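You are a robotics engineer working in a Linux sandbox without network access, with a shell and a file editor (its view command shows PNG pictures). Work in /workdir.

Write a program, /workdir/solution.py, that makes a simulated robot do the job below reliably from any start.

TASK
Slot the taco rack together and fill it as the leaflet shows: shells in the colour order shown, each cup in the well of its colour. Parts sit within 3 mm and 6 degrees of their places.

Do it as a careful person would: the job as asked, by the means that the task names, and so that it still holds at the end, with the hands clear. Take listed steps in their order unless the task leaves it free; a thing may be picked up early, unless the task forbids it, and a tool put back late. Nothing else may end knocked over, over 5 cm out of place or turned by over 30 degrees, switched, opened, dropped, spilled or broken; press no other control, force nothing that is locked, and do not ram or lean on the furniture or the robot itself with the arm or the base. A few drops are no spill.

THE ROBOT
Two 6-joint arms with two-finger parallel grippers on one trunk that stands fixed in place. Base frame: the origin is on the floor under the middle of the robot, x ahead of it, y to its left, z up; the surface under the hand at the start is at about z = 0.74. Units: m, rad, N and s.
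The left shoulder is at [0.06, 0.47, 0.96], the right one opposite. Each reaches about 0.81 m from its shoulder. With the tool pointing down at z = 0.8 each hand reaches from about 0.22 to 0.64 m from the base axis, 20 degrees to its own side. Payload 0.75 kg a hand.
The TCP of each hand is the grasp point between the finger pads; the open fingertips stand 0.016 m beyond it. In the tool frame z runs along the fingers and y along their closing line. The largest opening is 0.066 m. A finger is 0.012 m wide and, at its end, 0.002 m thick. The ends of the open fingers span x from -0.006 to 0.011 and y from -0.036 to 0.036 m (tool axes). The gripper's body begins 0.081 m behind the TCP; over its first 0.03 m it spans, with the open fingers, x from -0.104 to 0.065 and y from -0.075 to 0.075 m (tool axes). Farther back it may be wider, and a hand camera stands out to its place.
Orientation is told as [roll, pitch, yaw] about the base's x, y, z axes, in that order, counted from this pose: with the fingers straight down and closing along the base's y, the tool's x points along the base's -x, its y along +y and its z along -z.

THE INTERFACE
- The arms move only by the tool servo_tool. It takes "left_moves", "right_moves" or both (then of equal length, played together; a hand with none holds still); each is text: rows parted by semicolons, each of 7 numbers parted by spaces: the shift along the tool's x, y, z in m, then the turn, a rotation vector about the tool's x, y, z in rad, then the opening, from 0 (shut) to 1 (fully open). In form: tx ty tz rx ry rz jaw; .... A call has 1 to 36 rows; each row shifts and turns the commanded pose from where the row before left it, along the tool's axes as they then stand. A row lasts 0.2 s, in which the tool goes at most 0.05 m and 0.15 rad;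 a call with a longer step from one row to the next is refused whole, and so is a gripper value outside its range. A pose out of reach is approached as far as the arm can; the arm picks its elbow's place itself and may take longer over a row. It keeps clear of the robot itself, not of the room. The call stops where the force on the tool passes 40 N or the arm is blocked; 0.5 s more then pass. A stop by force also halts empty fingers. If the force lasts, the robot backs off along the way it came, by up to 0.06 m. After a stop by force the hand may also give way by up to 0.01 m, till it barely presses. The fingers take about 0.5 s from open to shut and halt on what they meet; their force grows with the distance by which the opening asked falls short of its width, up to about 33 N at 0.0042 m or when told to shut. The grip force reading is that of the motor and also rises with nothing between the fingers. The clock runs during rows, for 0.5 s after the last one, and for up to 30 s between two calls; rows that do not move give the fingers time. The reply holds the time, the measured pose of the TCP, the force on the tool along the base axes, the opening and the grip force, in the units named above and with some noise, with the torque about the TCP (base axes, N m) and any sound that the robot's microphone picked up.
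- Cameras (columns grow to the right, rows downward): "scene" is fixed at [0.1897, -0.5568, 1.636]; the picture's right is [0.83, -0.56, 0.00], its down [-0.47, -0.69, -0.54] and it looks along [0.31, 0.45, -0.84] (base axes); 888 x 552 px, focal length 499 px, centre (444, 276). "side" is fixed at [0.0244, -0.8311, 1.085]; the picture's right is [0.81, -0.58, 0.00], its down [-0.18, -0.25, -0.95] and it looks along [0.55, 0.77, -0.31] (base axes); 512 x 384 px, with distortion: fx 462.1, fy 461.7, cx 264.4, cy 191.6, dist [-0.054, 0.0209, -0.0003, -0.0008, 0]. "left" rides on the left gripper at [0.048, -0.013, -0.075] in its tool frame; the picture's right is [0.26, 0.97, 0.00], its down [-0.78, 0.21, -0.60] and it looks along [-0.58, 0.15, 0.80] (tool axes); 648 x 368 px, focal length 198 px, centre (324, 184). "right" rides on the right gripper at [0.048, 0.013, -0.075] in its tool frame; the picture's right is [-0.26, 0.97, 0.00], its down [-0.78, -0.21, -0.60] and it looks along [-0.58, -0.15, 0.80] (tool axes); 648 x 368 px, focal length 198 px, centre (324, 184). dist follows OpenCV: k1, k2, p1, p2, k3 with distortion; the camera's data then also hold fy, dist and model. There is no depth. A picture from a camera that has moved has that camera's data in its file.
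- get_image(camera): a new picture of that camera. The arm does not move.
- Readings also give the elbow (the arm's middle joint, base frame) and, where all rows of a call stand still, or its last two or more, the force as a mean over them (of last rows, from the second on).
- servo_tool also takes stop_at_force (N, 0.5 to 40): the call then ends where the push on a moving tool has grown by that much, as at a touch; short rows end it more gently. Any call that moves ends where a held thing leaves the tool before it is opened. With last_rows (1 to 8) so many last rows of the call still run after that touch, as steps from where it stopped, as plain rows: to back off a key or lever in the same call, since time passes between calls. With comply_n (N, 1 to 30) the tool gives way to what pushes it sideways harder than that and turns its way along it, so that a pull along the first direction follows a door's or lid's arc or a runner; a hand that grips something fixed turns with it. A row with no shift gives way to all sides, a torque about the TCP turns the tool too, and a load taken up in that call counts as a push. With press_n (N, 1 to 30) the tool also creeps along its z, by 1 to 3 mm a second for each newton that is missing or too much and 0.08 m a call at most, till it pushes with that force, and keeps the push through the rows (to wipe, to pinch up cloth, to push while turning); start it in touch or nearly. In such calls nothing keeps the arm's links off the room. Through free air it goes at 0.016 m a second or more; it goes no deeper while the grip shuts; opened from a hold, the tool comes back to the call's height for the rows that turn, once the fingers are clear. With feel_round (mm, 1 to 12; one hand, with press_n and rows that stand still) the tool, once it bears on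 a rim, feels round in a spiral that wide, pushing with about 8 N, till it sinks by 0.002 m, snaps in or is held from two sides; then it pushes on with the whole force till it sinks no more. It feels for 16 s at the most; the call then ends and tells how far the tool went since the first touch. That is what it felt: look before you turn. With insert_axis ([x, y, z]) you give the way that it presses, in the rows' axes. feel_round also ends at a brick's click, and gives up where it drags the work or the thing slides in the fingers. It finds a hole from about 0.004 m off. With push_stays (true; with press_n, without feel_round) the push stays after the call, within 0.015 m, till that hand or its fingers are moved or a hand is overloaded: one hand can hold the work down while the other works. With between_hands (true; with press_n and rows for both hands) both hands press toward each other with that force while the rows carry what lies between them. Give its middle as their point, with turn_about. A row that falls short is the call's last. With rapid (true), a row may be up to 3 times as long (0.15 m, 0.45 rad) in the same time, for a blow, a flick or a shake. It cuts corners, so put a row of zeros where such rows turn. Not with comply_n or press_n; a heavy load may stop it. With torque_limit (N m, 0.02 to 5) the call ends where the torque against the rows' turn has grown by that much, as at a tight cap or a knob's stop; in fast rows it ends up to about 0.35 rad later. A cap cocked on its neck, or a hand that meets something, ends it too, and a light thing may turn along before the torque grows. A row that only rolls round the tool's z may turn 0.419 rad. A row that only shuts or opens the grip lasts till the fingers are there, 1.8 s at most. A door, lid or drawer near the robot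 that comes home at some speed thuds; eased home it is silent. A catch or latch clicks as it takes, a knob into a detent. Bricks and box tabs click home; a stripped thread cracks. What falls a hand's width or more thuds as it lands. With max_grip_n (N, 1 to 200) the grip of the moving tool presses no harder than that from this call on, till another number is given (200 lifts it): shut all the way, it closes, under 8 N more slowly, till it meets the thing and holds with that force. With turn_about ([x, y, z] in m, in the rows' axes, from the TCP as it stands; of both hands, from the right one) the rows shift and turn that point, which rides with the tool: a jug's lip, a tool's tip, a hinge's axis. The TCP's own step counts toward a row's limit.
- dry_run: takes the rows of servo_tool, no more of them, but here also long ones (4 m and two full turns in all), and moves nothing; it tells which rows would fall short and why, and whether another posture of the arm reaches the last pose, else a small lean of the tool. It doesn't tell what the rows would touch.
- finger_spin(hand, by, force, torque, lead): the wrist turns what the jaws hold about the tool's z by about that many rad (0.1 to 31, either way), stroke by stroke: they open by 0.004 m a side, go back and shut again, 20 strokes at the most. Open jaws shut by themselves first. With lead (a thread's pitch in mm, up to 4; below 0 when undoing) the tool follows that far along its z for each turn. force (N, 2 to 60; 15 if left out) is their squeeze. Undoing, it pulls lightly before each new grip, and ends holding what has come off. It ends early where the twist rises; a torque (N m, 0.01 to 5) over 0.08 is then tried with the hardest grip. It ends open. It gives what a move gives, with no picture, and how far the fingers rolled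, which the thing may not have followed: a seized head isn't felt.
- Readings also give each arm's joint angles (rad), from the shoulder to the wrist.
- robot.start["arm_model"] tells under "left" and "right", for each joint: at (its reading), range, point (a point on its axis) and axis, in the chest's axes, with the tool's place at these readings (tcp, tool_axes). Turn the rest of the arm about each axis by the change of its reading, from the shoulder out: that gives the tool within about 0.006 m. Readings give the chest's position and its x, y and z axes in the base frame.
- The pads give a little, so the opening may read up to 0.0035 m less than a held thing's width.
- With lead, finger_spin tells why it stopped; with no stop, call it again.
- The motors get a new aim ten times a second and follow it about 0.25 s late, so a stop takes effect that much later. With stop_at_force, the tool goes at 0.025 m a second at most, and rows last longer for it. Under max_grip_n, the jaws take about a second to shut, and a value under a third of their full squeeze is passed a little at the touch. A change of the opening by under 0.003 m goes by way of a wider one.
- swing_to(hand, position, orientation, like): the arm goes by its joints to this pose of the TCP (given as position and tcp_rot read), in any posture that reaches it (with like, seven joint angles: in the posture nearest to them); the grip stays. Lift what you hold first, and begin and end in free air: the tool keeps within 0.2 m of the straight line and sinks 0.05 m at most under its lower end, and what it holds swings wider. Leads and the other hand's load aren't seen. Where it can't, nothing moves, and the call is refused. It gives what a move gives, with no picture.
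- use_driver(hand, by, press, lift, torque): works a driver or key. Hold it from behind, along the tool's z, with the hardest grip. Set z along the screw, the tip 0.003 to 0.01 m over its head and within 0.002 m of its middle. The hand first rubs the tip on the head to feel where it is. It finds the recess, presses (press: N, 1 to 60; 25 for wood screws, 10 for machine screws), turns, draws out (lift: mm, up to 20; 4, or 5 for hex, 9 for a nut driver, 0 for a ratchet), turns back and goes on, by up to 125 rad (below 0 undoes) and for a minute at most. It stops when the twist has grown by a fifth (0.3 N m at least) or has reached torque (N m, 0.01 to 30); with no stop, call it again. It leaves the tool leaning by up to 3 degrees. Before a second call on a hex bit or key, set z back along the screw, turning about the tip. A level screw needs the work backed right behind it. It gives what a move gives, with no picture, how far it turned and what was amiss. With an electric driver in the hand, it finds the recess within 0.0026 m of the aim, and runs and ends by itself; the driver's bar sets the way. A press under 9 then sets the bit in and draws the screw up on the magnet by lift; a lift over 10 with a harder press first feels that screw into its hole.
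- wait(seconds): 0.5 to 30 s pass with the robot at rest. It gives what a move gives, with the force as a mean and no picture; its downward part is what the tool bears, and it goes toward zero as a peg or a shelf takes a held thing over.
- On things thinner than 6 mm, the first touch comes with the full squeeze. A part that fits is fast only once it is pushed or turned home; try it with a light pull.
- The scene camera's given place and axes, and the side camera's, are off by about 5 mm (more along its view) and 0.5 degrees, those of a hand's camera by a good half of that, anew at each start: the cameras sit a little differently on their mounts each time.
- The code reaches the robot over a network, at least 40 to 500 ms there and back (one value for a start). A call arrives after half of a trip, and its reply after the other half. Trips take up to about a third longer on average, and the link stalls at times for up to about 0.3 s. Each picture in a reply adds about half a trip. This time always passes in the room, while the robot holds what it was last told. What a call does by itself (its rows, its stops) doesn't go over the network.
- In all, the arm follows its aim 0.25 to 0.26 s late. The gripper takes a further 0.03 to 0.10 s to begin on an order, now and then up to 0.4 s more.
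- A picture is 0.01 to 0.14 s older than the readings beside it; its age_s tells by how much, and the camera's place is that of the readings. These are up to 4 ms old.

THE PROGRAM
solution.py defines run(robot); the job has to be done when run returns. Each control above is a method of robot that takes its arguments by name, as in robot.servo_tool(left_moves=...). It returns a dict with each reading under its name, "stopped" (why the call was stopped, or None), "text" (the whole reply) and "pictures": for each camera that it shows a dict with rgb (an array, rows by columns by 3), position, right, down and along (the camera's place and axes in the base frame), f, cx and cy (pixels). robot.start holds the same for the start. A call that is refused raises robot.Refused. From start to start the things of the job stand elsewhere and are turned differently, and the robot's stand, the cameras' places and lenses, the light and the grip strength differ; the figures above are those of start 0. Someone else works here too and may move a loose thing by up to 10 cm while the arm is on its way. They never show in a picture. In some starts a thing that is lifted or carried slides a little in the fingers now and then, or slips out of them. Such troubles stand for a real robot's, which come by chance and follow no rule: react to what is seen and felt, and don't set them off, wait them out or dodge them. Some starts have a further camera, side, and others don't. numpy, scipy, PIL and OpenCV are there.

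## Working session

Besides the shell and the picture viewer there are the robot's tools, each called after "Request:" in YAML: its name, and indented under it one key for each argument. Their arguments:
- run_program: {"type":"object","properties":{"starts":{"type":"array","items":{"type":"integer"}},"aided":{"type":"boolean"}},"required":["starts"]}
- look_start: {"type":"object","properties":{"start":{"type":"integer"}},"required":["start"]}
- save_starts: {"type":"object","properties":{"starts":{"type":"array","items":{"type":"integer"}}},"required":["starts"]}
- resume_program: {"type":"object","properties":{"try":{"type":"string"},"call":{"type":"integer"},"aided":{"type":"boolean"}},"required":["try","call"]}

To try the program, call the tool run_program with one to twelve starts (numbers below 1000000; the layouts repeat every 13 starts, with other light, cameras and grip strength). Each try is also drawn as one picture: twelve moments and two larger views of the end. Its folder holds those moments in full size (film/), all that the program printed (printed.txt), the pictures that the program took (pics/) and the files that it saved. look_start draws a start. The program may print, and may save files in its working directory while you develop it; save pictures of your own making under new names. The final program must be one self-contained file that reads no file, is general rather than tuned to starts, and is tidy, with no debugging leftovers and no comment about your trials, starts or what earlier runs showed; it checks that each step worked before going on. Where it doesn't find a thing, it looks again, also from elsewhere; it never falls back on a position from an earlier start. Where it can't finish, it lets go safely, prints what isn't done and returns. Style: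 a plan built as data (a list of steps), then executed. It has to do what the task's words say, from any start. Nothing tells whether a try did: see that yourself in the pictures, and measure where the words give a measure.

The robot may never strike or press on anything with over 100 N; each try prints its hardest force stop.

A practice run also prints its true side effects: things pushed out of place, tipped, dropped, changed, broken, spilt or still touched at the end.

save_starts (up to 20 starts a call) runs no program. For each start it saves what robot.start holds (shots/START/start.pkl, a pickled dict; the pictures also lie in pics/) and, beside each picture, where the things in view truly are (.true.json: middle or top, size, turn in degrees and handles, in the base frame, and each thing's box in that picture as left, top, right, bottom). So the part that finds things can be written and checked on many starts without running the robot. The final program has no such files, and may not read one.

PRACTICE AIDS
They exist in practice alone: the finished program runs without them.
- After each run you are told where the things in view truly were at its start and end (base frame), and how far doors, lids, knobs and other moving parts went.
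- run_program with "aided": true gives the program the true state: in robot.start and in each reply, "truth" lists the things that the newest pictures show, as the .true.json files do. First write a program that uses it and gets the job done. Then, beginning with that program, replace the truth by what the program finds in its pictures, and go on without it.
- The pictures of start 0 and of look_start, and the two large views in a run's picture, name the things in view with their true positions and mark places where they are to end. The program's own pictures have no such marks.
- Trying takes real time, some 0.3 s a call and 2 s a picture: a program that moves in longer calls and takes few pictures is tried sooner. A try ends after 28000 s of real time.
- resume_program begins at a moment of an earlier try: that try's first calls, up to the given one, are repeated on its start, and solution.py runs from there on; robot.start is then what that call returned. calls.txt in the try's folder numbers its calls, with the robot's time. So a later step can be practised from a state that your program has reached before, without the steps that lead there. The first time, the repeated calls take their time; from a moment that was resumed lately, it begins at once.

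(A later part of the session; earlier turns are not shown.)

```bash
cd /workdir/dev; cat src/h_bench.py; cat hook.py; cat ed.py
```

```text
# ---------------------------------------------------------------- knowing the table and moving over it

REGION = grid((0.17, 0.86), (-0.66, 0.5), 6 * MM)
BACKDROP = grid((0.55, 0.95), (-0.35, 0.4), 6 * MM)
PARKS = [(0.22, 0.42, 1.0), (0.24, 0.17, 1.04)]
SURE, LIKELY = 0.55, 0.38
ROUGHLY = np.array([7 * MM, 7 * MM, 0, 0, 0, 3 * DEG])
NEARLY = np.array([2 * MM, 2 * MM, 0, 0, 0, 0.8 * DEG])
LOOSE = np.array([2 * MM, 1.5 * MM, 1.5 * MM, 2 * DEG, 1.5 * DEG, 1 * DEG])
SEATED = np.array([4 * MM, 2 * MM, 0, 2 * DEG, 0, 1.5 * DEG])


class Bench:
    """The arms and the things, with the means to look at them and to move among them."""

    def __init__(self, robot):
        self.robot = robot
        self.arms = {side: Arm(robot, side) for side in SHOULDERS}
        self.board, self.holder = Thing(BOARD_KIND), Thing(HOLDER_KIND)
        self.bystanders = [Thing(TURNTABLE_KIND), Thing(LEAFLET_KIND)]
        self.parts = [Thing(kind, frame((0, y, 6 * MM)), self.holder) for kind, y in HOLDER_STOCK]
        self.parts += [Thing(kind) for kind in LOOSE_STOCK]
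        self.things = [self.board, self.holder, *self.bystanders, *self.parts]
        self.scene_pose = camera_pose(robot.start['pictures']['scene'])
        self.scene, self.decoys, self.filled = None, [], {}

    def other(self, arm):
        return next(other for other in self.arms.values() if other is not arm)

    def load(self, arm):
        return next((thing for thing in self.parts if thing.bearer is arm), None)

    def bodies(self, *without):
        return [thing.body for thing in self.things if thing not in without]

    def group(self, root):
        """The things that rest on a thing, with itself."""
        return [thing for thing in self.things if thing.root is root]

    def outline(self, root):
        return [(thing.kind.shape, inverse(root.pose) @ thing.pose) for thing in self.group(root)]

    # ------------------------------------------------------------ moving

    def missing(self):
        return [thing for thing in self.things if thing.lost and thing not in self.bystanders]

    def way_to(self, arm, goal, bodies=()):
        """A clear way for a hand, or None; and points on the hand and on its load."""
        load, points = self.load(arm), hand_points(max(arm.width, arm.jaw * OPEN))
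        if load:
            points = np.vstack([points, carry(load.place, load.kind.points)])
        floor = [(PALM_FLOOR[0], raised(SAME, 0.06))] if self.missing() else []
        routes = [route] if load and load.kind.stands else [route, joint_route]
        return clear_way(arm.side, arm.goal, goal, points, [*FURNITURE, *floor, *self.bodies(load), *bodies], routes), points

    def in_the_way(self, other, poses, points):
        """Whether an arm comes near the points on their way through the poses, and nearer than it is at first."""
        rooms = clearance(carry(np.array(poses), points), other.bodies)
        return rooms.min() < min(0.025, rooms[0] - 2 * MM)

    def travel(self, arm, goal, then=()):
        """Take a hand to a pose through free air; the other arm makes room for that, and for the poses after it."""
        way, points = self.way_to(arm, goal)
        if way is None and not self.load(arm):
            self.park(arm)
            way, points = self.way_to(arm, goal)
        if way is None:
            raise Trouble(f'the {arm.side} arm has no clear way')
        other = self.other(arm)
        if self.in_the_way(other, [*way, *then], points) and not self.load(other):
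            self.park(other)
        arm.follow(way)

    def park(self, arm, spot=PARKS[0]):
        goal = pointing(np.multiply(spot, (1, arm.sign, 1)), 0)
        if arm.on_track and norm(gap(arm.goal, goal)) < 0.01:
            return
        way = arm.on_track and (self.way_to(arm, goal, self.other(arm).bodies)[0] or self.way_to(arm, goal)[0])
        if way:
            arm.follow(way)
        else:
            self.lift_clear(arm)
            arm.swing(goal)

    def lift_clear(self, arm, height=0.15):
        rise = TABLE + height - carry(arm.goal, TIP)[2]
        if rise > 0:
            arm.shift(within_reach(arm.side, raised(arm.goal, rise)), 0.015)

    def clear_viewpoints(self, arm, tools, bodies=()):
        """(cost, tool) of those viewpoints that the arm can take with room to spare, the easiest first."""
        bodies = [*FURNITURE, *self.bodies(), *bodies]
        costs = strain(arm.side, tools) + 4 * np.linalg.norm(tools[:, :3, 3] - arm.goal[:3, 3], axis=1)
        able = np.isfinite(costs)
        costs[able] += crowding(clearance(carry(tools[able], hand_points(OPEN)), bodies), 0.025, 0.045)
        return [(costs[index], tools[index]) for index in np.argsort(costs) if np.isfinite(costs[index])]

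    def doubt(self, arm, tool, thing, pose):
        """How far (in mm, squared) the ends of a thing at a pose might be off on the board, once seen from a tool pose."""
        view, shape, others = arm.view_from(tool), thing.kind.shape, self.bodies(thing, self.board) + self.other(arm).bodies
        view.tie_to(self.board.pose, foresee(view, BOARD, self.board.pose, self.board_slack(arm), [*others, (shape, pose)]).slack)
        slack = freedom(pose, pose, LOOSE)
        fit = weighed(view, pose, slack, foresee(view, shape, pose, np.c_[slack, view.slack_at(pose)], others))
        lengthwise = 3 * np.sum((pose[:3, 0] @ fit.slack[:3] / MM) ** 2) if thing.kind.cradle else 0
        return np.sum((fit.slack.T * np.repeat([1, shape.radius / 2], 3) / MM) ** 2) + lengthwise

    def watch(self, arm, thing, pose, bodies=()):
        """Put a hand where its camera best sees a thing at a pose, and the board; tells whether there is such a place."""
        tools = viewpoints(arm, carry(pose, thing.kind.middle), (0.2, 0.24, 0.29), range(-60, 61, 30), (22, 32, 45, 60, 72), (12, 24))
        clear = self.clear_viewpoints(arm, np.array([*tools, arm.goal]), [*bodies, *self.other(arm).bodies])
        options = [(cost + 10 * self.doubt(arm, tool, thing, pose), tool) for cost, tool in clear[:300]]
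        tried = []
        for _, tool in sorted(options, key=lambda option: option[0])[:16]:
            if len(tried) < 2 and all(norm(gap(tool, other)[:3]) > 0.06 for other in tried):
                arm.set_jaws(OPEN, wait=False)
                way, points = self.way_to(arm, tool)
                if way and not self.in_the_way(self.other(arm), way, points):
                    arm.follow(way)
                    tried.append(tool)
                    if self.anchor(arm, arm.look()):
                        break
        return bool(tried)

    # ------------------------------------------------------------ finding things

    def overview(self, data=None):
        data = data or self.robot.get_image(camera='scene')['pictures']['scene']
        arms = [body for arm in self.arms.values() for body in arm.bodies]
        self.scene = Picture(data, self.scene_pose, Picture(data, self.scene_pose, blockers=arms).table_gain(), arms)
        return self.scene

    def candidates(self, picture, thing, region=REGION):
        """(merit, pose) of the places where a picture may show a thing that stands on the table."""
        kind = thing.kind
        others = [other.body for other in self.things if not other.root.lost and other.root is not thing]
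        whole_turn = (0, 2 * np.pi / len(kind.twins))
        yaws, region = {LEAFLET_KIND: ((-0.3, 0.3), BACKDROP), TURNTABLE_KIND: ((0, 0.01), region)}.get(kind, (whole_turn, region))
        found = spot(picture, self.outline(thing), [(STANDING, yaws)], kind.key, region, others, 5 if kind.stands else 3)
        if len(kind.twins) > 2:
            ring = at_height(circle(0.040), 0.03)
            found = [(merit * (1 - excess(lookup(picture.tone('wood'), picture.project(carry(pose, ring))).mean(), 0.4, 0.6)), pose)
                     for merit, pose in found]
        return [(merit, level(pose)) for merit, pose in found]

    def vacant(self, thing, pose):
        """Whether a thing could stand at a pose: no other is known there, and it was not looked for there in vain."""
        core = carry(pose, at_height((np.vstack([thing.kind.sole, thing.kind.middle]) + thing.kind.middle)[:, :2] / 2, 0.01))
        known = [other.body for other in self.things if not other.root.lost and other.root is not thing]
        in_vain = sum(kind is thing.kind and norm(gap(place, pose)[:2]) < 0.03 for kind, place in self.decoys)
        return clearance(core, known) > 0 and in_vain < 2

    def outlooks(self):
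        """Pictures of the table, from ever more places."""
        for park in PARKS:
            for arm in self.arms.values():
                self.park(arm, park)
            yield self.overview()
        for arm in self.arms.values():
            self.park(arm)
        for arm, (x, y, heading) in itertools.product(self.arms.values(), ((0.42, 0.36, 0), (0.33, 0.14, -0.6))):
            if not self.load(arm):
                arm.set_jaws(OPEN, wait=False)
                self.travel(arm, pointing((x, y * arm.sign, 0.98), heading * arm.sign, 40 * DEG))
                yield arm.look()

    def survey(self, needed=None):
        """Look for the things whose places are not known, until those that are needed are found."""
        needed, seen = needed or self.missing(), {thing.kind: [] for thing in self.things if thing.lost}
        if not any(thing.lost for thing in needed):
            return
        for count, picture in enumerate(self.outlooks()):
            for kind, found in seen.items():
                missing = [thing for thing in self.things if thing.lost and thing.kind is kind]
                if missing:
                    found += self.candidates(picture, missing[0])
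                for thing in missing:
                    merit, pose = max((place for place in found if self.vacant(thing, place[1])),
                                      key=lambda place: place[0], default=(0, None))
                    if merit > (SURE if count < 2 and thing in self.parts else LIKELY):
                        thing.place, thing.lost = pose, False
            if not any(thing.lost for thing in needed):
                return
        self.decoys.clear()
        raise Trouble('not found: ' + ', '.join(thing.kind.name for thing in needed if thing.lost))

    def fit_near(self, arm, picture, thing, guess, sizes, wobble=1.0):
        """(merit, fit) of a standing thing, with all that rests on it, near a guess in a hand's picture."""
        parts, others = self.outline(thing), self.bodies(*self.group(thing)) + self.other(arm).bodies
        slack = np.c_[freedom(guess, guess, sizes), arm.wobble(guess, wobble)]
        fit = locate(picture, parts, guess, slack, others)
        return np.sqrt(fit.support * likeness(picture, parts, fit.pose, others)), fit

    def sight(self, arm, picture, thing, sizes, wobble=1.0):
        """Place a standing thing by a hand's picture, which is searched if the thing isn't where it was."""
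        last = level(thing.pose)
        merit, fit = self.fit_near(arm, picture, thing, last, sizes, wobble)
        if merit < SURE:
            nearby = REGION[np.linalg.norm(REGION - carry(last, thing.kind.key[1])[:2], axis=1) < 0.15]
            guesses = [pose for _, pose in self.candidates(picture, thing, nearby) if self.vacant(thing, pose)]
            fits = [self.fit_near(arm, picture, thing, guess, ROUGHLY, wobble) for guess in guesses]
            merit, fit = max([(merit, fit), *fits], key=lambda option: option[0])
        if merit < LIKELY:
            thing.lost = True
            self.decoys.append((thing.kind, last))
            raise Trouble(f'the {thing.kind.name} is not where it was')
        thing.place = fit.pose
        return gap(last, fit.pose)

    # ------------------------------------------------------------ measuring

    def board_slack(self, arm):
        return np.c_[freedom(self.board.pose, self.board.pose, NEARLY), arm.wobble(self.board.pose, 1.5)]

    def anchor(self, arm, picture):
        """The fit of the board to a hand's picture, found with the rack once that stands; None where too little shows."""
        rack = RACK_SEATS if all(seat.name in self.filled for seat in RACK_SEATS) else []
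        parts = [(BOARD, SAME), *((seat.kind.shape, seat.place) for seat in rack)]
        board, slack, arm_bodies = level(self.board.pose), self.board_slack(arm), self.other(arm).bodies
        fit = locate(picture, parts, board, slack, self.bodies(self.board, *(self.filled[seat.name] for seat in rack)) + arm_bodies)
        alone = refine(picture, parts[:1], board, slack, fit.pose, self.bodies(self.board) + arm_bodies, (2, 2, 1.5, 1.5))
        return next((fit for fit in (alone, fit) if fit.support > 0.55 and fit.count > 25), None)

    def pictures_of_rack(self, arms):
        """A picture from each hand, placed so that all agree on the board as the last one sees it."""
        pictures = [arm.look() for arm in arms]
        fits = [self.anchor(arm, picture) for arm, picture in zip(arms, pictures)]
        if fits[-1]:
            self.board.place = fits[-1].pose
        elif len(arms) > 1 and not any(fits) and norm(self.sight(arms[0], pictures[0], self.board, ROUGHLY)[:2]) > 0.01:
            raise Trouble('the board has been moved')
        for arm, picture, fit in zip(arms, pictures, fits):
            picture.blockers += self.other(arm).bodies
            picture.pose = self.board.pose @ inverse(fit.pose) @ picture.pose if fit else picture.pose
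            picture.tie_to(self.board.pose, fit.slack if fit else self.board_slack(arm))
        return pictures

    def measure(self, thing, pictures, slack):
        """Place a part by pictures; returns the fit, with its support in the first, which is to be the most telling."""
        def fit_to(picture, pose, slack):
            fit = locate(picture, [(thing.kind.shape, SAME)], pose, np.c_[slack, picture.slack_at(pose)],
                         self.bodies(thing), thing.kind.reach)
            return weighed(picture, pose, slack, fit._replace(support=fit.support * (fit.count > 15)))

        best = fit_to(pictures[0], thing.pose, slack)
        if best.support < 0.65:
            best = max(best, fit_to(pictures[0], thing.pose, 3 * slack), key=lambda fit: fit.support)
        if best.support > LIKELY:
            for picture in pictures[1:]:
                fit = fit_to(picture, best.pose, best.slack)
                best = fit._replace(support=best.support) if fit.support > LIKELY else best
            thing.put(best.pose, thing.bearer)
        return best

    def gauge(self, thing, pictures):
        """Place a part that is down in its seat, by each picture on its own and by what was measured of it before.

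        Returns how far off that may be.
        """
        board, estimates = self.board.pose, []
        for picture in pictures:
            pose = thing.pose
            for _ in range(2):
                slack = freedom(pose, pose, SEATED)
                fit = refine(picture, [(thing.kind.shape, SAME)], pose, np.c_[slack, picture.slack_at(pose)], None,
< truncated lines 268-274 >
...        estimates.append((place, np.c_[slack, freedom(place, place, SEATED / 4)]))
        if not estimates:
            return np.inf
        thing.gauged = place, slack = fused(estimates)
        thing.put(board @ place, thing.bearer)
        return norm(slack[:2])

    # ------------------------------------------------------------ calibration

    def calibration_views(self, arm):
        """Five poses that show the board, as unlike in their joint angles as can be had with ease."""
        tools = np.vstack([viewpoints(arm, carry(self.board.pose, (x, 0, BOARD_TOP)), (0.22, 0.28), (-30, 0, 30))
                           for x in (-0.08, 0.08)])
        tools = tools[carry(tools, hand_points(OPEN))[..., 2].min(1) > TABLE + 0.085]
        costs, tools = map(np.array, zip(*self.clear_viewpoints(arm, tools)))
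        joints, chosen = joints_for(arm.side, tools) * (3, 2, 2, 1, 1.5, 0.7), [costs.argmin()]
        while len(chosen) < 5:
            chosen.append((np.linalg.norm(joints[:, None] - joints[chosen], axis=2).min(1) - 0.15 * costs).argmax())
        return tools[chosen[:1] + sorted(chosen[1:], key=lambda index: joints[index, 5])]

    def calibrate_camera(self, arm):
        for spot in ((0.29, 0.22), (0.32, 0.38), (0.30, 0.06)):
            self.travel(arm, pointing((spot[0], spot[1] * arm.sign, 0.885), 0, -22 * DEG))
            pictures, widths = [], []
            for width in (OPEN / 2, OPEN):
                arm.set_jaws(width)
                pictures.append(arm.look())
                widths.append(arm.width)
            mount, support = find_mount(arm.side, pictures, widths)
            if support > 0.75:
                arm.mount = mount
                return
        raise Trouble(f'the {arm.side} camera does not show its fingers well')

    def calibrate(self):
        """Find how the cameras sit and how far the joints' readings are off, from pictures of the board."""
        self.survey([self.board])
        seen_from_afar, sightings = self.board.pose, []
        for arm in self.arms.values():
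            self.calibrate_camera(arm)
            for count, tool in enumerate(self.calibration_views(arm)):
                self.travel(arm, tool)
                board = self.board.pose
                self.sight(arm, arm.look(), self.board, ROUGHLY, wobble=(10, 6, 4, 3, 3)[count])
                sightings.append((arm.side, arm.joints, inverse(arm.pose) @ self.board.pose))
                offsets, self.board.place, misfits = find_offsets(sightings, level(board))
                for each in self.arms.values():
                    each.offsets, each.goal = offsets[each.side], tool_at(each.side, joints_for(each.side, each.goal)
                                                                          + offsets[each.side] - each.offsets)
            self.park(arm)
        if np.median(misfits.reshape(2, -1), axis=1).max() > 3:
            raise Trouble('the views of the board disagree')
        board, picture = self.board.pose, self.overview()
        slack = freedom(board, self.scene_pose, [8 * MM, 8 * MM, 15 * MM] + [0.7 * DEG] * 3)
        fits = [refine(picture, [(BOARD, SAME)], board, slack, start) for start in
                (seen_from_afar, search(picture, [(BOARD, SAME)], board, slack))]
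        self.scene_pose = board @ inverse(max(fits, key=lambda fit: fit.count).pose) @ self.scene_pose
        for thing in self.things:
            thing.lost = thing.bearer is None and thing is not self.board


# ---------------------------------------------------------------- development harness
import pickle, time, traceback, builtins
np.set_printoptions(linewidth=220, suppress=True, precision=1)
LOG, NOTES, CALLS, STATE, VIEWS = [], [], [0], {'truth': [], 'clock': 0, 'job': None}, []
STOP_AFTER = None


def note(*a):
    NOTES.append('[%d %.0fs] ' % (CALLS[0], STATE['clock']) + ' '.join(('%.2f' % x) if isinstance(x, float) else str(x) for x in a))


def print(*a):
    note('PRINT', *a); builtins.print(*a)


class Spy:
    def __init__(s, robot):
        s.robot, s.start, s.Refused = robot, robot.start, robot.Refused
        LOG.append(('start', {}, robot.start))

    def __getattr__(s, name):
        def call(**k):
            r = getattr(s.robot, name)(**k)
            CALLS[0] += 1
            STATE['clock'] = r.get('clock', STATE['clock'])
            if name == 'get_image': STATE['truth'] = r.get('truth') or []
            if r.get('stopped'): note('STOPPED', r['stopped'])
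            for l in r['text'].split('\n'):
                if 'sound' in l or 'heard' in l: note('SOUND', l)
            keep = dict(r)
            if r.get('pictures'):
                keep['pictures'] = {c: {**d, 'rgb': cv2.imencode('.png', np.asarray(d['rgb']))[1]} for c, d in r['pictures'].items()}
            LOG.append((name, k, keep))
            return r
        return call


TRUE_NAME = {'board': 'taco board', 'holder': 'slotted holder', 'yellow shell': 'taco shell', 'purple shell': 'taco shell',
             'red cup': 'salsa cup', 'green cup': 'guacamole cup'}


def tpose(t):
    y = t['yaw'] * DEG + (np.pi / 2 if t['name'] in ('cross foot', 'taco shell', 'slotted holder') else 0)
    return flat(*t['centre'], y)


def versus(thing, pose=None):
    """estimate minus truth, in the thing's axes"""
    pose = thing.pose if pose is None else pose
    c = pose @ frame(thing.kind.middle)
    ts = [t for t in STATE['truth'] if t['name'] == TRUE_NAME.get(thing.kind.name, thing.kind.name)]
    if not ts: return 'T?'
    t = min(ts, key=lambda t: norm(c[:3, 3] - t['centre']))
    d = (c[:3, 3] - t['centre']) @ c[:3, :3]
    return 'T%s y%.0f t%s' % (np.round(d * 1e3).astype(int), wrap(yaw_of(c) - yaw_of(tpose(t)), np.pi) / DEG * (len(thing.kind.twins) < 3), t['tilt'])


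def show(step):
    return '%s%s' % (step[:3] * 1e3, step[3:] / DEG)


def spy_on(owner, name, after, before=None):
    inner = getattr(owner, name) if not isinstance(owner, dict) else owner[name]
    def outer(*a, **k):
        token = before(*a, **k) if before else None
        r = inner(*a, **k)
        after(r, token, *a, **k)
        return r
    if isinstance(owner, dict): owner[name] = outer
    else: setattr(owner, name, outer)


def snap(job, picture, thing, tag):
    pictures = picture if isinstance(picture, list) else [picture]
    for p in pictures:
        VIEWS.append(dict(call=p.call, camera=p.camera, pose=p.pose.copy(), gain=p.gain_, tag=tag, thing=job.things.index(thing),
                          blockers=[([k for k, s in NAMED.items() if s is sh][0], q) for sh, q in p.blockers],
                          things=[(t.kind.name, t.pose.copy()) for t in job.things]))


NAMED = {'f1': FINGERS[1], 'f-1': FINGERS[-1], 'palm': PALM, 'wrist': WRIST, 'link': LINK, 'trunk': TRUNK[0]}
G_ = globals()
nothing = lambda *a, **k: None
def tagpic(r, _, arm):
    r.call, r.camera, r.gain_ = CALLS[0], arm.side, arm.gain
spy_on(Arm, 'look', tagpic)
spy_on(Job, '__init__', lambda r, _, job, robot: STATE.update(job=job))
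spy_on(Bench, 'candidates', lambda r, _, job, pic, th, *a: note('  cand', th.kind.name, ' | '.join('%.2f %s %s' % (m, np.round(p[:2, 3] * 100).astype(int), versus(th, p)) for m, p in sorted(r, key=lambda o: -o[0]) if m > .2)))
spy_on(Bench, 'fit_near', lambda r, _, job, arm, pic, th, guess, *a: note('  fit', arm.side[0], th.kind.name, 'merit', float(r[0]), 'sup', r[1].support, r[1].count, show(gap(guess, r[1].pose)), versus(th, r[1].pose)))
spy_on(Bench, 'sight', lambda r, _, job, arm, pic, th, *a, **k: snap(job, pic, th, 'sight'))
spy_on(Bench, 'anchor', lambda r, old, job, arm, pic: r or note('  anchor failed', arm.side))
def after_measure(r, old, job, th, pics, slack):
    snap(job, pics, th, 'measure')
    near = min((s for s in SEATS if s.kind is th.kind), key=lambda s: norm((job.board.pose @ s.place)[:3, 3] - th.pose[:3, 3]))
    off = min((gap(SAME, inverse(job.board.pose @ near.place @ tw) @ th.pose) for tw in th.kind.twins), key=lambda g: norm(g[3:]))
    note('  meas', th.kind.name, len(pics), 'sup', float(r.support), 'sig', float(norm(r.slack[:2]) * 1e3), 'd', show(gap(SAME, inverse(old) @ th.place)), ('seat ' + show(off)) if norm(off[:3]) < .08 else '', versus(th), 'B', versus(job.board))
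spy_on(Bench, 'measure', after_measure, lambda job, th, *a: th.place)
def after_gauge(r, _, job, th, pics):
    snap(job, pics, th, 'gauge')
    near = min((s for s in SEATS if s.kind is th.kind), key=lambda s: norm((job.board.pose @ s.place)[:3, 3] - th.pose[:3, 3]))
    off = inverse(job.board.pose @ near.place) @ th.pose
    note('  gauge', th.kind.name, len(pics), 'doubt', float(r * 1e3), 'middle', (carry(off, th.kind.middle) - th.kind.middle) * 1e3, 'angle', float(misplacement(th.kind, th.pose, job.board.pose @ near.place)[1] / DEG), versus(th), 'B', versus(job.board))
spy_on(Bench, 'gauge', after_gauge)
spy_on(Arm, 'settle', lambda r, c, arm, pose, *a: note('  settle', arm.side[0], CALLS[0] - c, show(gap(pose, arm.pose)), 'bias', show(arm.bias)), lambda *a: CALLS[0])
spy_on(Job, 'tug', nothing, lambda job, th, side, tug: note('tug', th.kind.name, side, th.pose[:2, 3] * 100, yaw_of(th.pose) / DEG, 'tilt', np.arccos(-tug.way[0][2, 2]) / DEG, 'draw' * (tug.closed < OPEN)))
spy_on(Arm, 'swing', nothing, lambda arm, p: note('swing', arm.side))
spy_on(Arm, 'set_jaws', lambda r, _, arm, w, **k: w in (0, CRADLE) and note('  shut', arm.width * 1e3, show(gap(arm.goal, arm.pose))))
spy_on(G_, 'find_mount', lambda r, _, side, *a: note('mount', side, float(r[1]), show(gap(drawn_mount(side), r[0]))))
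spy_on(G_, 'find_offsets', lambda r, _, s, b: len(s) % 5 or note('offsets', r[0]['left'] * 1e3, r[0]['right'] * 1e3, r[2]))
spy_on(G_, 'plan_haul', lambda r, _, *a: note('haul', r and (round(float(r.cost), 1), r.way[-1][:2, 3] * 100, round(yaw_of(r.way[-1]) / DEG), r.side, r.pinch[1:], int(r.steps), [t.kind.name for t in r.in_the_way])))
spy_on(Job, 'pick', nothing, lambda job, th, c: note('pick', th.kind.name, c.side, 'cost', float(c.cost), 'grip', int(c.grip), th.pose[:2, 3] * 100))
spy_on(Job, 'put_down', nothing, lambda job, arm, th, p: note('put down', th.kind.name, p[:2, 3] * 100))
spy_on(Job, 'let_go', nothing, lambda job, arm, th, p: note('let go'))
spy_on(Job, 'lower', lambda r, *a: note('lowered', r), lambda *a: note('lower'))
spy_on(Bench, 'watch', lambda r, _, job, arm, th, pose, *a: note('watch', r, 'range', norm((arm.pose @ arm.mount)[:3, 3] - pose[:3, 3]), carry(inverse(pose), (arm.pose @ arm.mount)[:3, 3]) * 100))
CHECKS, RESUME = {}, None
def checkpoint(job, step):
    ref = lambda b: None if b is None else b.side if isinstance(b, Arm) else job.things.index(b)
    CHECKS[CALLS[0]] = pickle.dumps(dict(step=step.name, call=CALLS[0], scene_pose=job.scene_pose,
        arms={s: {k: v for k, v in vars(a).items() if k not in ('robot', 'lens')} for s, a in job.arms.items()},
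        lens={s: (a.lens.f, a.lens.centre, a.lens.size) for s, a in job.arms.items()},
        things=[(t.place, ref(t.bearer), t.lost) for t in job.things], filled={k: ref(t) for k, t in job.filled.items()}))
def restore(job, d):
    ref = lambda b: None if b is None else job.arms[b] if isinstance(b, str) else job.things[b]
    for s, a in job.arms.items():
        vars(a).update(d['arms'][s]); a.lens = View(SAME, *d['lens'][s])
    for t, (p, b, l) in zip(job.things, d['things']): t.place, t.bearer, t.lost = p, ref(b), l
    job.scene_pose, job.filled = d['scene_pose'], {k: ref(t) for k, t in d['filled'].items()}
    LOG.extend([LOG[0]] * d['call']); CALLS[0] = d['call']
    job.overview()
def before_step(job, step, *a):
    if RESUME and not CHECKS: restore(job, RESUME)
    STATE['step'] = step
    checkpoint(job, step)
    note('STEP', step.name)
    if STOP_AFTER is not None and STOP_AFTER in STATE.get('last', ''): raise SystemExit
    STATE['last'] = step.name
spy_on(Job, 'sits', lambda r, _, job, th, seat, *a, **k: note('SITS', seat.name, r))
spy_on(Job, 'recover', lambda r, _, job, **k: (checkpoint(job, STATE['step']), note('RECOVERED')))
spy_on(Job, 'set_in', nothing, lambda job, *a: (checkpoint(job, STATE['step']), note('SET_IN')))
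spy_on(G_, 'carry_out', nothing, before_step)
real_run = run


def end_state(spy):
    truth = spy.get_image(camera='scene').get('truth')
    if not truth: return
    boards = [t for t in truth if t['name'] == 'taco board']
    if not boards: return builtins.print('END no board')
    B = flat(*boards[0]['centre'][:2], TABLE, boards[0]['yaw'] * DEG)
    if STATE['job'] and abs(wrap(yaw_of(B) - yaw_of(STATE['job'].board.pose))) > 2: B = B @ HALF_TURNS[1]
    out = []
    for seat in SEATS:
        c = carry(seat.place, seat.kind.middle)
        ts = [t for t in truth if t['name'] == TRUE_NAME.get(seat.kind.name, seat.kind.name)]
        if not ts: out.append('?'); continue
        t = min(ts, key=lambda t: norm(carry(inverse(B), t['centre']) - c))
        d = (carry(inverse(B), t['centre']) - c) * 1e3
        y = wrap(yaw_of(tpose(t)) - yaw_of(B @ seat.place), np.pi) / DEG * (len(seat.kind.twins) < 3)
        out.append('--' if norm(d) > 30 else '%.0f,%.0f,%.0f' % tuple(d) + ('y%.0f' % y if abs(y) > 2.5 else '') + ('t%d' % t['tilt'] if t['tilt'] > 2 else '') + '!' * (norm(d) > 3 or abs(y) > 6 or t['tilt'] > 6))
    print('END ' + ' '.join(out).replace('-0', '0'))


def run(robot):
    t = time.time()
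    try:
        spy = Spy(robot)
        if RESUME:
            del PLAN[:[s.name for s in PLAN].index(RESUME['step'])]
            blank = dict(rgb=np.zeros((4, 4, 3), np.uint8), f=1, cx=1, cy=1, position=Z, right=X, down=Y, along=Z)
            spy.start = {'pictures': {c: blank for c in ('scene', 'left', 'right')}}
            for s in SHOULDERS: spy.start.update({s + '_position': X, s + '_tcp_rot': X, s + '_width': 0})
        real_run(spy)
        end_state(spy)
    except SystemExit:
        pass
    except Exception:
        note(traceback.format_exc())
        builtins.print(traceback.format_exc()[-500:])
    import resource
    note('wall %.0f cpu %.0f MB %d' % (time.time() - t, time.process_time(), resource.getrusage(0).ru_maxrss // 1024))
    builtins.print(NOTES[-1])
    if not G_.get('REPLAY'):
        pickle.dump(LOG, open('log.pkl', 'wb'))
        pickle.dump(VIEWS, open('views.pkl', 'wb'))
        pickle.dump(CHECKS, open('checks.pkl', 'wb'))
        open('notes.txt', 'w').write('\n'.join(NOTES) + '\n')
def ed(f,*pairs):
    p='/workdir/dev/'+(f if '/' in f or f.endswith('.py') else 'src/'+{'a':'a_geo','b':'b_shape','c':'c_kit','d':'d_vision','e':'e_arm','f':'f_things','g':'g_plan','h':'h_bench','i':'i_job'}[f]+'.py')
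    s=open(p).read()
    for a,b in zip(pairs[::2],pairs[1::2]):
        if isinstance(a,tuple):
            assert s.count(a[0])==1,(f,a[0],s.count(a[0])); i=s.index(a[0]); j=s.index(a[1],i+1) if a[1] else len(s); s=s[:i]+b+s[j:]
        else:
            assert s.count(a)==1,(f,a,s.count(a)); s=s.replace(a,b)
    open(p,'w').write(s)
```

```bash
cd /workdir/dev; cat src/d_vision.py
```

```text
# ---------------------------------------------------------------- pictures

TABLE_COLOUR = np.array([1.2, 1.0, 0.69])
# hue, its tolerance in degrees, and the saturations at which a tone begins and is certain
TONES = {'red': (0, 14, 0.15, 0.3), 'green': (115, 45, 0.1, 0.25), 'yellow': (42, 10, 0.55, 0.68),
         'orange': (17, 10, 0.55, 0.7), 'brick': (9, 12, 0.46, 0.58), 'wood': (21, 9, 0.1, 0.2),
         'table': (37, 10, 0.1, 0.2)}


def ramp(value, low, high):
    return np.clip((value - low) / (high - low), 0, 1)


def lookup(image, pixels):
    """The image's values at pixel positions of any array shape."""
    grid = (pixels - 0.5).astype(np.float32).reshape(len(pixels), -1, 2)
    values = cv2.remap(image, grid, None, cv2.INTER_LINEAR, borderMode=cv2.BORDER_REPLICATE)
    return values.reshape(pixels.shape[:-1] + image.shape[2:])


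def camera_pose(data):
    axes = np.array([data['right'], data['down'], data['along']]).T
    u, _, v = np.linalg.svd(axes)
    return frame(data['position'], u @ v)


class View:
    """A camera's pose and lens, and what may hide things from it."""

    def __init__(self, pose, f, centre, size, blockers=()):
        self.pose, self.f, self.centre, self.size, self.blockers = pose, f, centre, size, list(blockers)
        self.slack = np.zeros((6, 0))

    def tie_to(self, pose, slack):
        """Note that the view is placed by a body whose pose in it may be off by the slack."""
        self.slack = passed_on(slack, pose, SAME)

    def slack_at(self, pose):
        return passed_on(self.slack, SAME, pose)

    def project(self, points):
        local = carry(inverse(self.pose), points)
        return self.centre + self.f * local[..., :2] / np.maximum(local[..., 2:], 0.01)

    def frames(self, pixels, margin=0):
        return ((pixels > margin) & (pixels < self.size - margin)).all(-1)

    def shows(self, points, others=()):
        inside = self.frames(self.project(points), 4) & ((points - self.pose[:3, 3]) @ self.pose[:3, 2] > 0.02)
        inside[inside] = ~hidden(self.pose[:3, 3], points[inside], self.blockers + list(others))
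        return inside

    def range_to(self, pose):
        return norm(pose[:3, 3] - self.pose[:3, 3])


class Picture(View):
    """A view with its white-balanced picture."""

    def __init__(self, data, pose, gain=(1, 1, 1), blockers=()):
        rgb = np.asarray(data['rgb'])
        super().__init__(pose, data['f'], np.array([data['cx'], data['cy']]), np.array(rgb.shape[1::-1]), blockers)
        if 'dist' in data:
            lens = [np.array([[self.f, 0, data['cx']], [0, fy, data['cy']], [0, 0, 1]])
                    for fy in (data.get('fy', self.f), self.f)]
            rgb = cv2.undistort(rgb, lens[0], np.asarray(data['dist'], float), None, lens[1])
        rgb = rgb.astype(np.float32) / 255
        burnt = ramp(rgb.max(2, keepdims=True), 0.88, 0.98)
        self.rgb = rgb * (burnt + (1 - burnt) * np.float32(gain))
        self.maps = {}

    def table_gain(self):
        """The white balance that gives the table top its known colour."""
        spots = at_height(grid((0.22, 0.62), (-0.5, 0.45), 0.01), TABLE)
        colours = lookup(self.rgb, self.project(spots[self.shows(spots)]))
        colours = colours[(colours[:, 0] > 1.2 * colours[:, 2]) & (colours[:, 1] > 0.2) & (colours.max(1) < 0.9)]
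        if len(colours) < 50:
            return np.ones(3)
        return TABLE_COLOUR / np.median(colours / colours[:, 1:2], 0)

    def tone(self, name, blur=0):
        """How much each pixel is of the named colour, from 0 to 1."""
        if (name, blur) not in self.maps:
            self.maps[name, blur] = cv2.GaussianBlur(self.tone(name), (0, 0), blur) if blur else self.classify(name)
        return self.maps[name, blur]

    def classify(self, name):
        if 'planes' not in self.maps:
            smooth = cv2.GaussianBlur(self.rgb, (0, 0), 0.7)
            self.maps['planes'] = cv2.split(smooth) + cv2.split(cv2.cvtColor(smooth, cv2.COLOR_RGB2HSV))
        red, green, blue, hue, saturation, value = self.maps['planes']
        if name == 'dark':
            around = cv2.morphologyEx(value, cv2.MORPH_CLOSE, np.ones((17, 17)))
            return ramp(1 - value / (around + 0.01), 0.15, 0.45)
        if name == 'grey':
            grey = ramp(abs(red - blue) / (red + green + blue + 0.1), 0.11, 0.06) * ramp(value, 0.7, 0.5)
            return np.maximum(grey, ramp(value / np.percentile(value, 85), 0.6, 0.45).astype(np.float32))
        if name == 'salsa':
            return np.maximum(self.tone('red'), self.tone('brick'))
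        if name == 'paper':
            return ramp(saturation, 0.32, 0.22) * ramp(value / np.median(value), 0.5, 0.7)
        if name == 'teal':
            return ramp((green - red) / (green + 0.03), 0.02, 0.13) * ramp((blue - red) / (green + 0.03), -0.27, -0.12)
        if name == 'purple':
            return (ramp((blue - green) / (green + 0.03), -0.04, 0.05) * ramp((red - green) / (green + 0.03), 0, 0.1)
                    * ramp(red / (blue + 0.01), 1.5, 1.25))
        middle, tolerance, faint, full = TONES[name]
        return (ramp(abs(wrap(hue - middle, 360)), 1.3 * tolerance, 0.7 * tolerance)
                * ramp(saturation, faint, full) * ramp(saturation * value, 0.02, 0.045)).astype(np.float32)


# ---------------------------------------------------------------- fitting shapes to pictures

GROWTH = (-0.3, 0.4)
SHAPE_ERROR = 0.8 * MM

Marks = namedtuple('Marks', 'point along out tone outline solid')
Fit = namedtuple('Fit', 'pose support count slack')


def visible_marks(picture, parts, pose, others=(), pitch=3.0):
    """The marks of a rigid group of parts, (shape, place in the group), that the picture should show."""
    bodies = [(shape, pose @ place) for shape, place in parts]
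    found = []
    eye = picture.pose[:3, 3]
    for (shape, place), (_, body) in zip(parts, bodies):
        sight = carry(inverse(body), eye) - shape.point
        left, right = (sight * shape.left).sum(1) > 0, (sight * shape.right).sum(1) > 0
        index = np.flatnonzero((left != right) | (left & shape.crease))
        points = carry(body, shape.point[index])
        lengths = np.linalg.norm(picture.project(carry(body, shape.point[index] + shape.along[index]))
                                 - picture.project(points), axis=1)
        keep = np.diff(np.floor(np.cumsum(np.minimum(lengths / pitch, 1))), prepend=0) > 0
        keep[keep] = picture.shows(points[keep], bodies + list(others))
        alike = [other for other in (*bodies, *others) if other[0].colour == shape.colour and other[1] is not body]
        if shape.colour and alike:
            keep[keep] = ~hidden(eye, 3 * carry(body, (shape.point + MM * shape.out)[index[keep]]) - 2 * eye, alike)
        index = index[keep]
        found.append((carry(place, shape.point[index]), unit(shape.along[index]) @ place[:3, :3].T,
                      shape.out[index] @ place[:3, :3].T, shape.tone[index],
                      (left != right)[index] | shape.painted[index], ~shape.painted[index]))
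    return Marks(*(np.concatenate(column) for column in zip(*found)))


def cast(picture, marks, pose):
    """Where the marks fall in the picture, and their outward normals there."""
    pixels = picture.project(carry(pose, marks.point))
    along = unit(picture.project(carry(pose, marks.point + 0.2 * MM * marks.along)) - pixels)
    normals = along[:, ::-1] * [1, -1]
    out = picture.project(carry(pose, marks.point + 0.2 * MM * marks.out)) - pixels
    return pixels, normals * np.where((normals * out).sum(1, keepdims=True) < 0, -1, 1)


def contrast(picture, marks, pixels, normals, reach):
    """How much more each outline mark has its colour just inside than just outside; pixels may hold many guesses."""
    scores = np.zeros(pixels.shape[:-1])
    for name in set(marks.tone[marks.outline]):
        chosen = marks.outline & (marks.tone == name)
        image, at, step = picture.tone(name, reach * 0.6), pixels[..., chosen, :], normals[chosen] * reach
        inner, outer = lookup(image, at - step), lookup(image, at + step)
        scores[..., chosen] = inner - outer if name != 'dark' else lookup(image, at) - lookup(image, at + 3 * step)
    return scores * picture.frames(pixels)


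def search(picture, parts, pose, slack, others=(), rng=None, reaches=(6, 5, 4, 3, 2, 2, 1.5, 1.5)):
    """A rough fit by colour: guesses drawn within the slack close in on the best outline."""
    rng, slack = rng or np.random.default_rng(0), slack_of(slack @ slack.T)
    mean, spread = np.zeros(6), np.eye(6)
    for reach in reaches:
        here = nudged(pose, slack @ mean)
        marks = visible_marks(picture, parts, here, others, pitch=6.0)
        if marks.outline.sum() < 5:
            return here
        guesses = mean + rng.standard_normal((500, len(mean))) @ spread.T
        steps = guesses @ slack.T
        offsets = marks.point @ pose[:3, :3].T
        angles = np.linalg.norm(steps[:, 3:], axis=1)[:, None, None] + 1e-9
        axes = steps[:, None, 3:] / angles
        swing = np.cross(axes, offsets)
        points = offsets + np.sin(angles) * swing + (1 - np.cos(angles)) * np.cross(axes, swing)
        pixels = picture.project(points + pose[:3, 3] + steps[:, None, :3])
        scores = contrast(picture, marks, pixels, cast(picture, marks, here)[1], reach).sum(1) / marks.outline.sum()
        best = guesses[np.argsort(0.004 * (guesses ** 2).sum(1) - scores)[:25]]
        mean = best[:10].mean(0)
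        spread = np.linalg.cholesky(np.cov(best.T) * 1.2 + 0.15 * spread @ spread.T)
    return nudged(pose, slack @ mean)


def edge_offsets(picture, marks, pixels, normals, reach):
    """How far along its normal each mark's edge lies in the picture, and how clear it is."""
    offsets = np.arange(-reach - 2, reach + 2.1, 0.5)
    line = pixels[:, None] + normals[:, None] * offsets[:, None]
    across = normals[:, None, ::-1] * [1, -1]
    colour = sum(lookup(picture.rgb, line + across * k) for k in (-1, 0, 1)) / 3
    slope = colour[:, 2:] - colour[:, :-2]
    shading = (slope * unit(colour[:, 1:-1] + 0.01)).sum(2)
    strength = np.sqrt(np.maximum(6 * (slope ** 2).sum(2) - 5.8 * shading ** 2, 0))
    strength /= colour.mean((1, 2))[:, None] + 0.1
    favour = np.ones_like(strength)
    for name in set(marks.tone[marks.outline]):
        chosen = marks.outline & (marks.tone == name)
        tone = lookup(picture.tone(name), line[chosen])
        drop = np.pad(tone[:, :-6] - tone[:, 6:], ((0, 0), (2, 2)), 'edge')
        favour[chosen] = (0.3 + ramp(drop, -0.1, 0.6)) * ((shading[chosen] > 0) if name == 'dark' else drop > -0.2)
    peaks = (strength[:, 1:-1] >= strength[:, :-2]) & (strength[:, 1:-1] > strength[:, 2:])
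    score = (np.sqrt(strength) * favour)[:, 1:-1] * peaks * np.exp(-0.5 * (offsets[2:-2] / reach) ** 2)
    rows, best = np.arange(len(pixels)), score.argmax(1) + 1
    before, peak, after = (strength[rows, best + k] for k in (-1, 0, 1))
    shift = np.clip(0.25 * (before - after) / np.minimum(before - 2 * peak + after, -1e-6), -0.3, 0.3)
    return offsets[best + 1] + shift, ramp(peak, 0.015, 0.08) * np.minimum(favour[rows, best], 1) * peaks[rows, best - 1]


def coloured(picture, marks, pixels, normals):
    """Which marks have their colour close inside them."""
    found = np.ones(len(pixels), bool)
    for name in set(marks.tone) - {'dark'}:
        chosen = marks.tone == name
        inside = pixels[chosen, None] - normals[chosen, None] * np.array([[1], [2.5], [5]])
        found[chosen] = lookup(picture.tone(name), inside).max(1) > 0.15
    return found


def leverage(view, marks, pose):
    """For each mark: how many pixels a step of the pose moves it across its edge, and how far it can be trusted.

    Blur and glare eat into a silhouette, so a seventh unknown tells by how many pixels it has grown.
    """
    pixels, normals = cast(view, marks, pose)
    points = carry(pose, marks.point)
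    depths = (points - view.pose[:3, 3]) @ view.pose[:3, 2]
    pull = np.c_[normals * view.f, -(normals * (pixels - view.centre)).sum(1)] / depths[:, None]
    pull = pull @ view.pose[:3, :3].T
    trust = np.where(marks.outline, 1, 0.3) / (1 + (SHAPE_ERROR * np.linalg.norm(pull, axis=1)) ** 2 * marks.solid)
    return np.c_[pull, np.cross(points - pose[:3, 3], pull), marks.outline & marks.solid], trust


def stiffness_of(slack):
    """How firmly a prior holds the seven unknowns of a fit."""
    stiffness = np.eye(7) / GROWTH[1] ** 2
    stiffness[:6, :6] = firmness_of(slack)
    return stiffness


def refine(picture, parts, prior, slack, start=None, others=(), reaches=(5, 4, 3, 2, 2, 1.5)):
    """A fine fit to the picture's edges; the prior pose may be off by the columns of slack."""
    pose, growth, stiffness = prior if start is None else start, GROWTH[0], stiffness_of(slack)
    for reach in reaches:
        marks = visible_marks(picture, parts, pose, others)
        if len(marks.point) < 8:
            return Fit(pose, 0.0, 0, slack)
        slopes, sureness = leverage(picture, marks, pose)
        offsets, weights = edge_offsets(picture, marks, *cast(picture, marks, pose), reach)
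        step, scale = np.r_[np.zeros(6), growth], max(0.5, reach / 3)
        for _ in range(4):
            trust = sureness * weights / (1 + ((offsets - slopes @ step) / scale) ** 2) ** 2
            normal = (slopes.T * trust) @ slopes + stiffness
            step = np.linalg.solve(normal, slopes.T @ (trust * offsets) + stiffness @ np.r_[gap(pose, prior), GROWTH[0]])
        pose, growth = nudged(pose, step[:6]), step[6]
    agrees = (abs(offsets - slopes @ step) < 1.0) & (weights > 0.2) & coloured(picture, marks, *cast(picture, marks, pose))
    agrees = agrees[marks.outline]
    return Fit(pose, float(agrees.mean()) if len(agrees) else 0.0, int(agrees.sum()), slack_of(np.linalg.inv(normal)[:6, :6]))


def foresee(view, shape, pose, slack, others):
    """The fit that a picture of the view would give."""
    marks = visible_marks(view, [(shape, SAME)], pose, others, pitch=6.0)
    if len(marks.point) < 8:
        return Fit(pose, 0.0, 0, slack)
    slopes, trust = leverage(view, marks, pose)
    return Fit(pose, 1.0, len(trust), slack_of(np.linalg.inv((slopes.T * trust) @ slopes + stiffness_of(slack))[:6, :6]))


def weighed(view, prior, slack, fit):
    """A thing's own share of a fit, of which the rest is put down to the slack in the view's place."""
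    spread = slack @ slack.T
    share = spread @ firmness_of(np.c_[slack, view.slack_at(prior)])
    left = slack_of(spread - share @ spread + share @ fit.slack @ (share @ fit.slack).T)
    return fit._replace(pose=nudged(prior, share @ gap(prior, fit.pose)), slack=left)


def fused(estimates):
    """The pose and the slack that several estimates, each a pose and a slack, give together."""
    first = estimates[0][0]
    spread = np.linalg.inv(sum(firmness_of(slack) for _, slack in estimates))
    return nudged(first, spread @ sum(firmness_of(slack) @ gap(first, pose) for pose, slack in estimates)), slack_of(spread)


def narrowing(reach):
    """The reaches, in pixels, of the rounds of a fit."""
    return (*range(reach, 2, -1), 2.5, 2, 2, 1.5, 1.5)


def locate(picture, parts, prior, slack, others=(), reach=3):
    """The best of several fits near a prior pose: one from there, with a reach in pixels, and two from searches."""
    rng = np.random.default_rng(0)
    fits = [refine(picture, parts, prior, slack, None, others, narrowing(reach))]
    fits += [refine(picture, parts, prior, slack, search(picture, parts, prior, slack, others, rng), others, narrowing(3))
             for _ in range(2)]
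    return max(fits, key=lambda fit: fit.count * fit.support)


def clipped(polygon, near=0.015):
    """What is left of a polygon, in a camera's frame, ahead of that camera."""
    kept = []
    for a, b in zip(polygon, np.roll(polygon, -1, 0)):
        if a[2] > near:
            kept.append(a)
        if (a[2] > near) != (b[2] > near):
            kept.append(a + (b - a) * (near - a[2]) / (b[2] - a[2]))
    return np.array(kept)


def silhouette(view, bodies):
    mask = np.zeros(view.size[::-1], np.uint8)
    for shape, pose in bodies:
        triangles = carry(inverse(view.pose) @ pose, shape.triangles)
        ahead = (triangles[..., 2] > 0.015).sum(1)
        for polygon in [*triangles[ahead == 3], *map(clipped, triangles[ahead % 3 > 0])]:
            pixels = view.centre + view.f * polygon[:, :2] / polygon[:, 2:]
            cv2.fillConvexPoly(mask, np.round((pixels - 0.5) * 4).astype(np.int32), 1, shift=2)
    return mask


def likeness(picture, parts, pose, others=()):
    """How well the parts' colours fill their silhouette and end there, from 0 to 1; what is hidden doesn't count."""
    whole = silhouette(picture, [(shape, pose @ place) for shape, place in parts if len(shape.tone)])
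    tone = np.max([picture.tone(name) for shape, _ in parts for name in set(shape.tone) - {'dark'}], axis=0)
    nearer = [body for body in others if picture.range_to(body[1]) < picture.range_to(pose) and body[0] is not BOARD]
    plain = [(shape, pose @ place) for shape, place in parts if not len(shape.tone)]
    shown = silhouette(picture, picture.blockers + nearer + plain) == 0
    rim = max(2, int(0.12 * np.sqrt(whole.sum())))
    around = cv2.dilate(whole, np.ones((2 * rim + 1,) * 2)) > whole
    inside = tone[shown & (whole > 0)]
    return float(inside.sum() / (len(inside) + tone[shown & around].sum() + 0.15 * whole.sum() + 1))


def rough_guesses(picture, parts, rest, period, key, region):
    """Scored poses of the parts in one rest, with their key point wherever the region shows its colour."""
    tone, point = key
    bare = View(picture.pose, picture.f, picture.centre, picture.size)
    seeds = at_height(region, carry(rest, point)[2])
    pixels = picture.project(seeds)
    seeds = seeds[(lookup(picture.tone(tone, 1.0), pixels) > 0.25) & picture.frames(pixels)]
    cells = np.unique(np.floor(seeds / 0.1), axis=0, return_inverse=True)[1].ravel()
    for cell in set(cells):
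        middle = seeds[cells == cell].mean(0)
        shifts = seeds[cells == cell] - middle
        reach = float(np.clip(np.round(4 * MM * picture.f / norm(middle - picture.pose[:3, 3])), 2, 7))
        for yaw in np.arange(*period, 0.012 / max(shape.radius for shape, _ in parts)):
            pose = flat(0, 0, 0, yaw) @ rest
            pose[:3, 3] += middle - carry(pose, point)
            marks = visible_marks(bare, parts, pose, pitch=2 * reach)
            if marks.outline.sum() >= 8:
                pixels = picture.project(carry(pose, marks.point) + shifts[:, None])
                scores = contrast(picture, marks, pixels, cast(picture, marks, pose)[1], reach).sum(1)
                yield scores.max() / (marks.outline.sum() + 5), frame(shifts[scores.argmax()]) @ pose


def spot(picture, parts, rests, key, region, others=(), most=5):
    """(merit, pose) of the likeliest places of the parts in a region, each in one of the rests (pose, yaw range)."""
    guesses = [guess for rest, period in rests for guess in rough_guesses(picture, parts, rest, period, key, region)]
    found, tried = [], []
    for score, pose in sorted(guesses, key=lambda guess: -guess[0]):
        if len(found) == most or score < 0.05:
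            break
        if all(norm(pose[:3, 3] - other[:3, 3]) > 0.03 or abs(pose[:3, 2] @ other[:3, 2]) < 0.9 for other in tried):
            tried.append(pose)
            slack = freedom(pose, frame(pose[:3, 3]), [5 * MM, 5 * MM, 2 * MM, 0.3 * DEG, 0.3 * DEG, 5 * DEG])
            rough = search(picture, parts, pose, slack, others, reaches=(3, 2, 2, 1.5, 1.5))
            fit = refine(picture, parts, pose, slack, rough, others, reaches=(2, 2, 1.5))
            found.append((np.sqrt(fit.support * likeness(picture, parts, fit.pose, others)), fit.pose))
    return found
```

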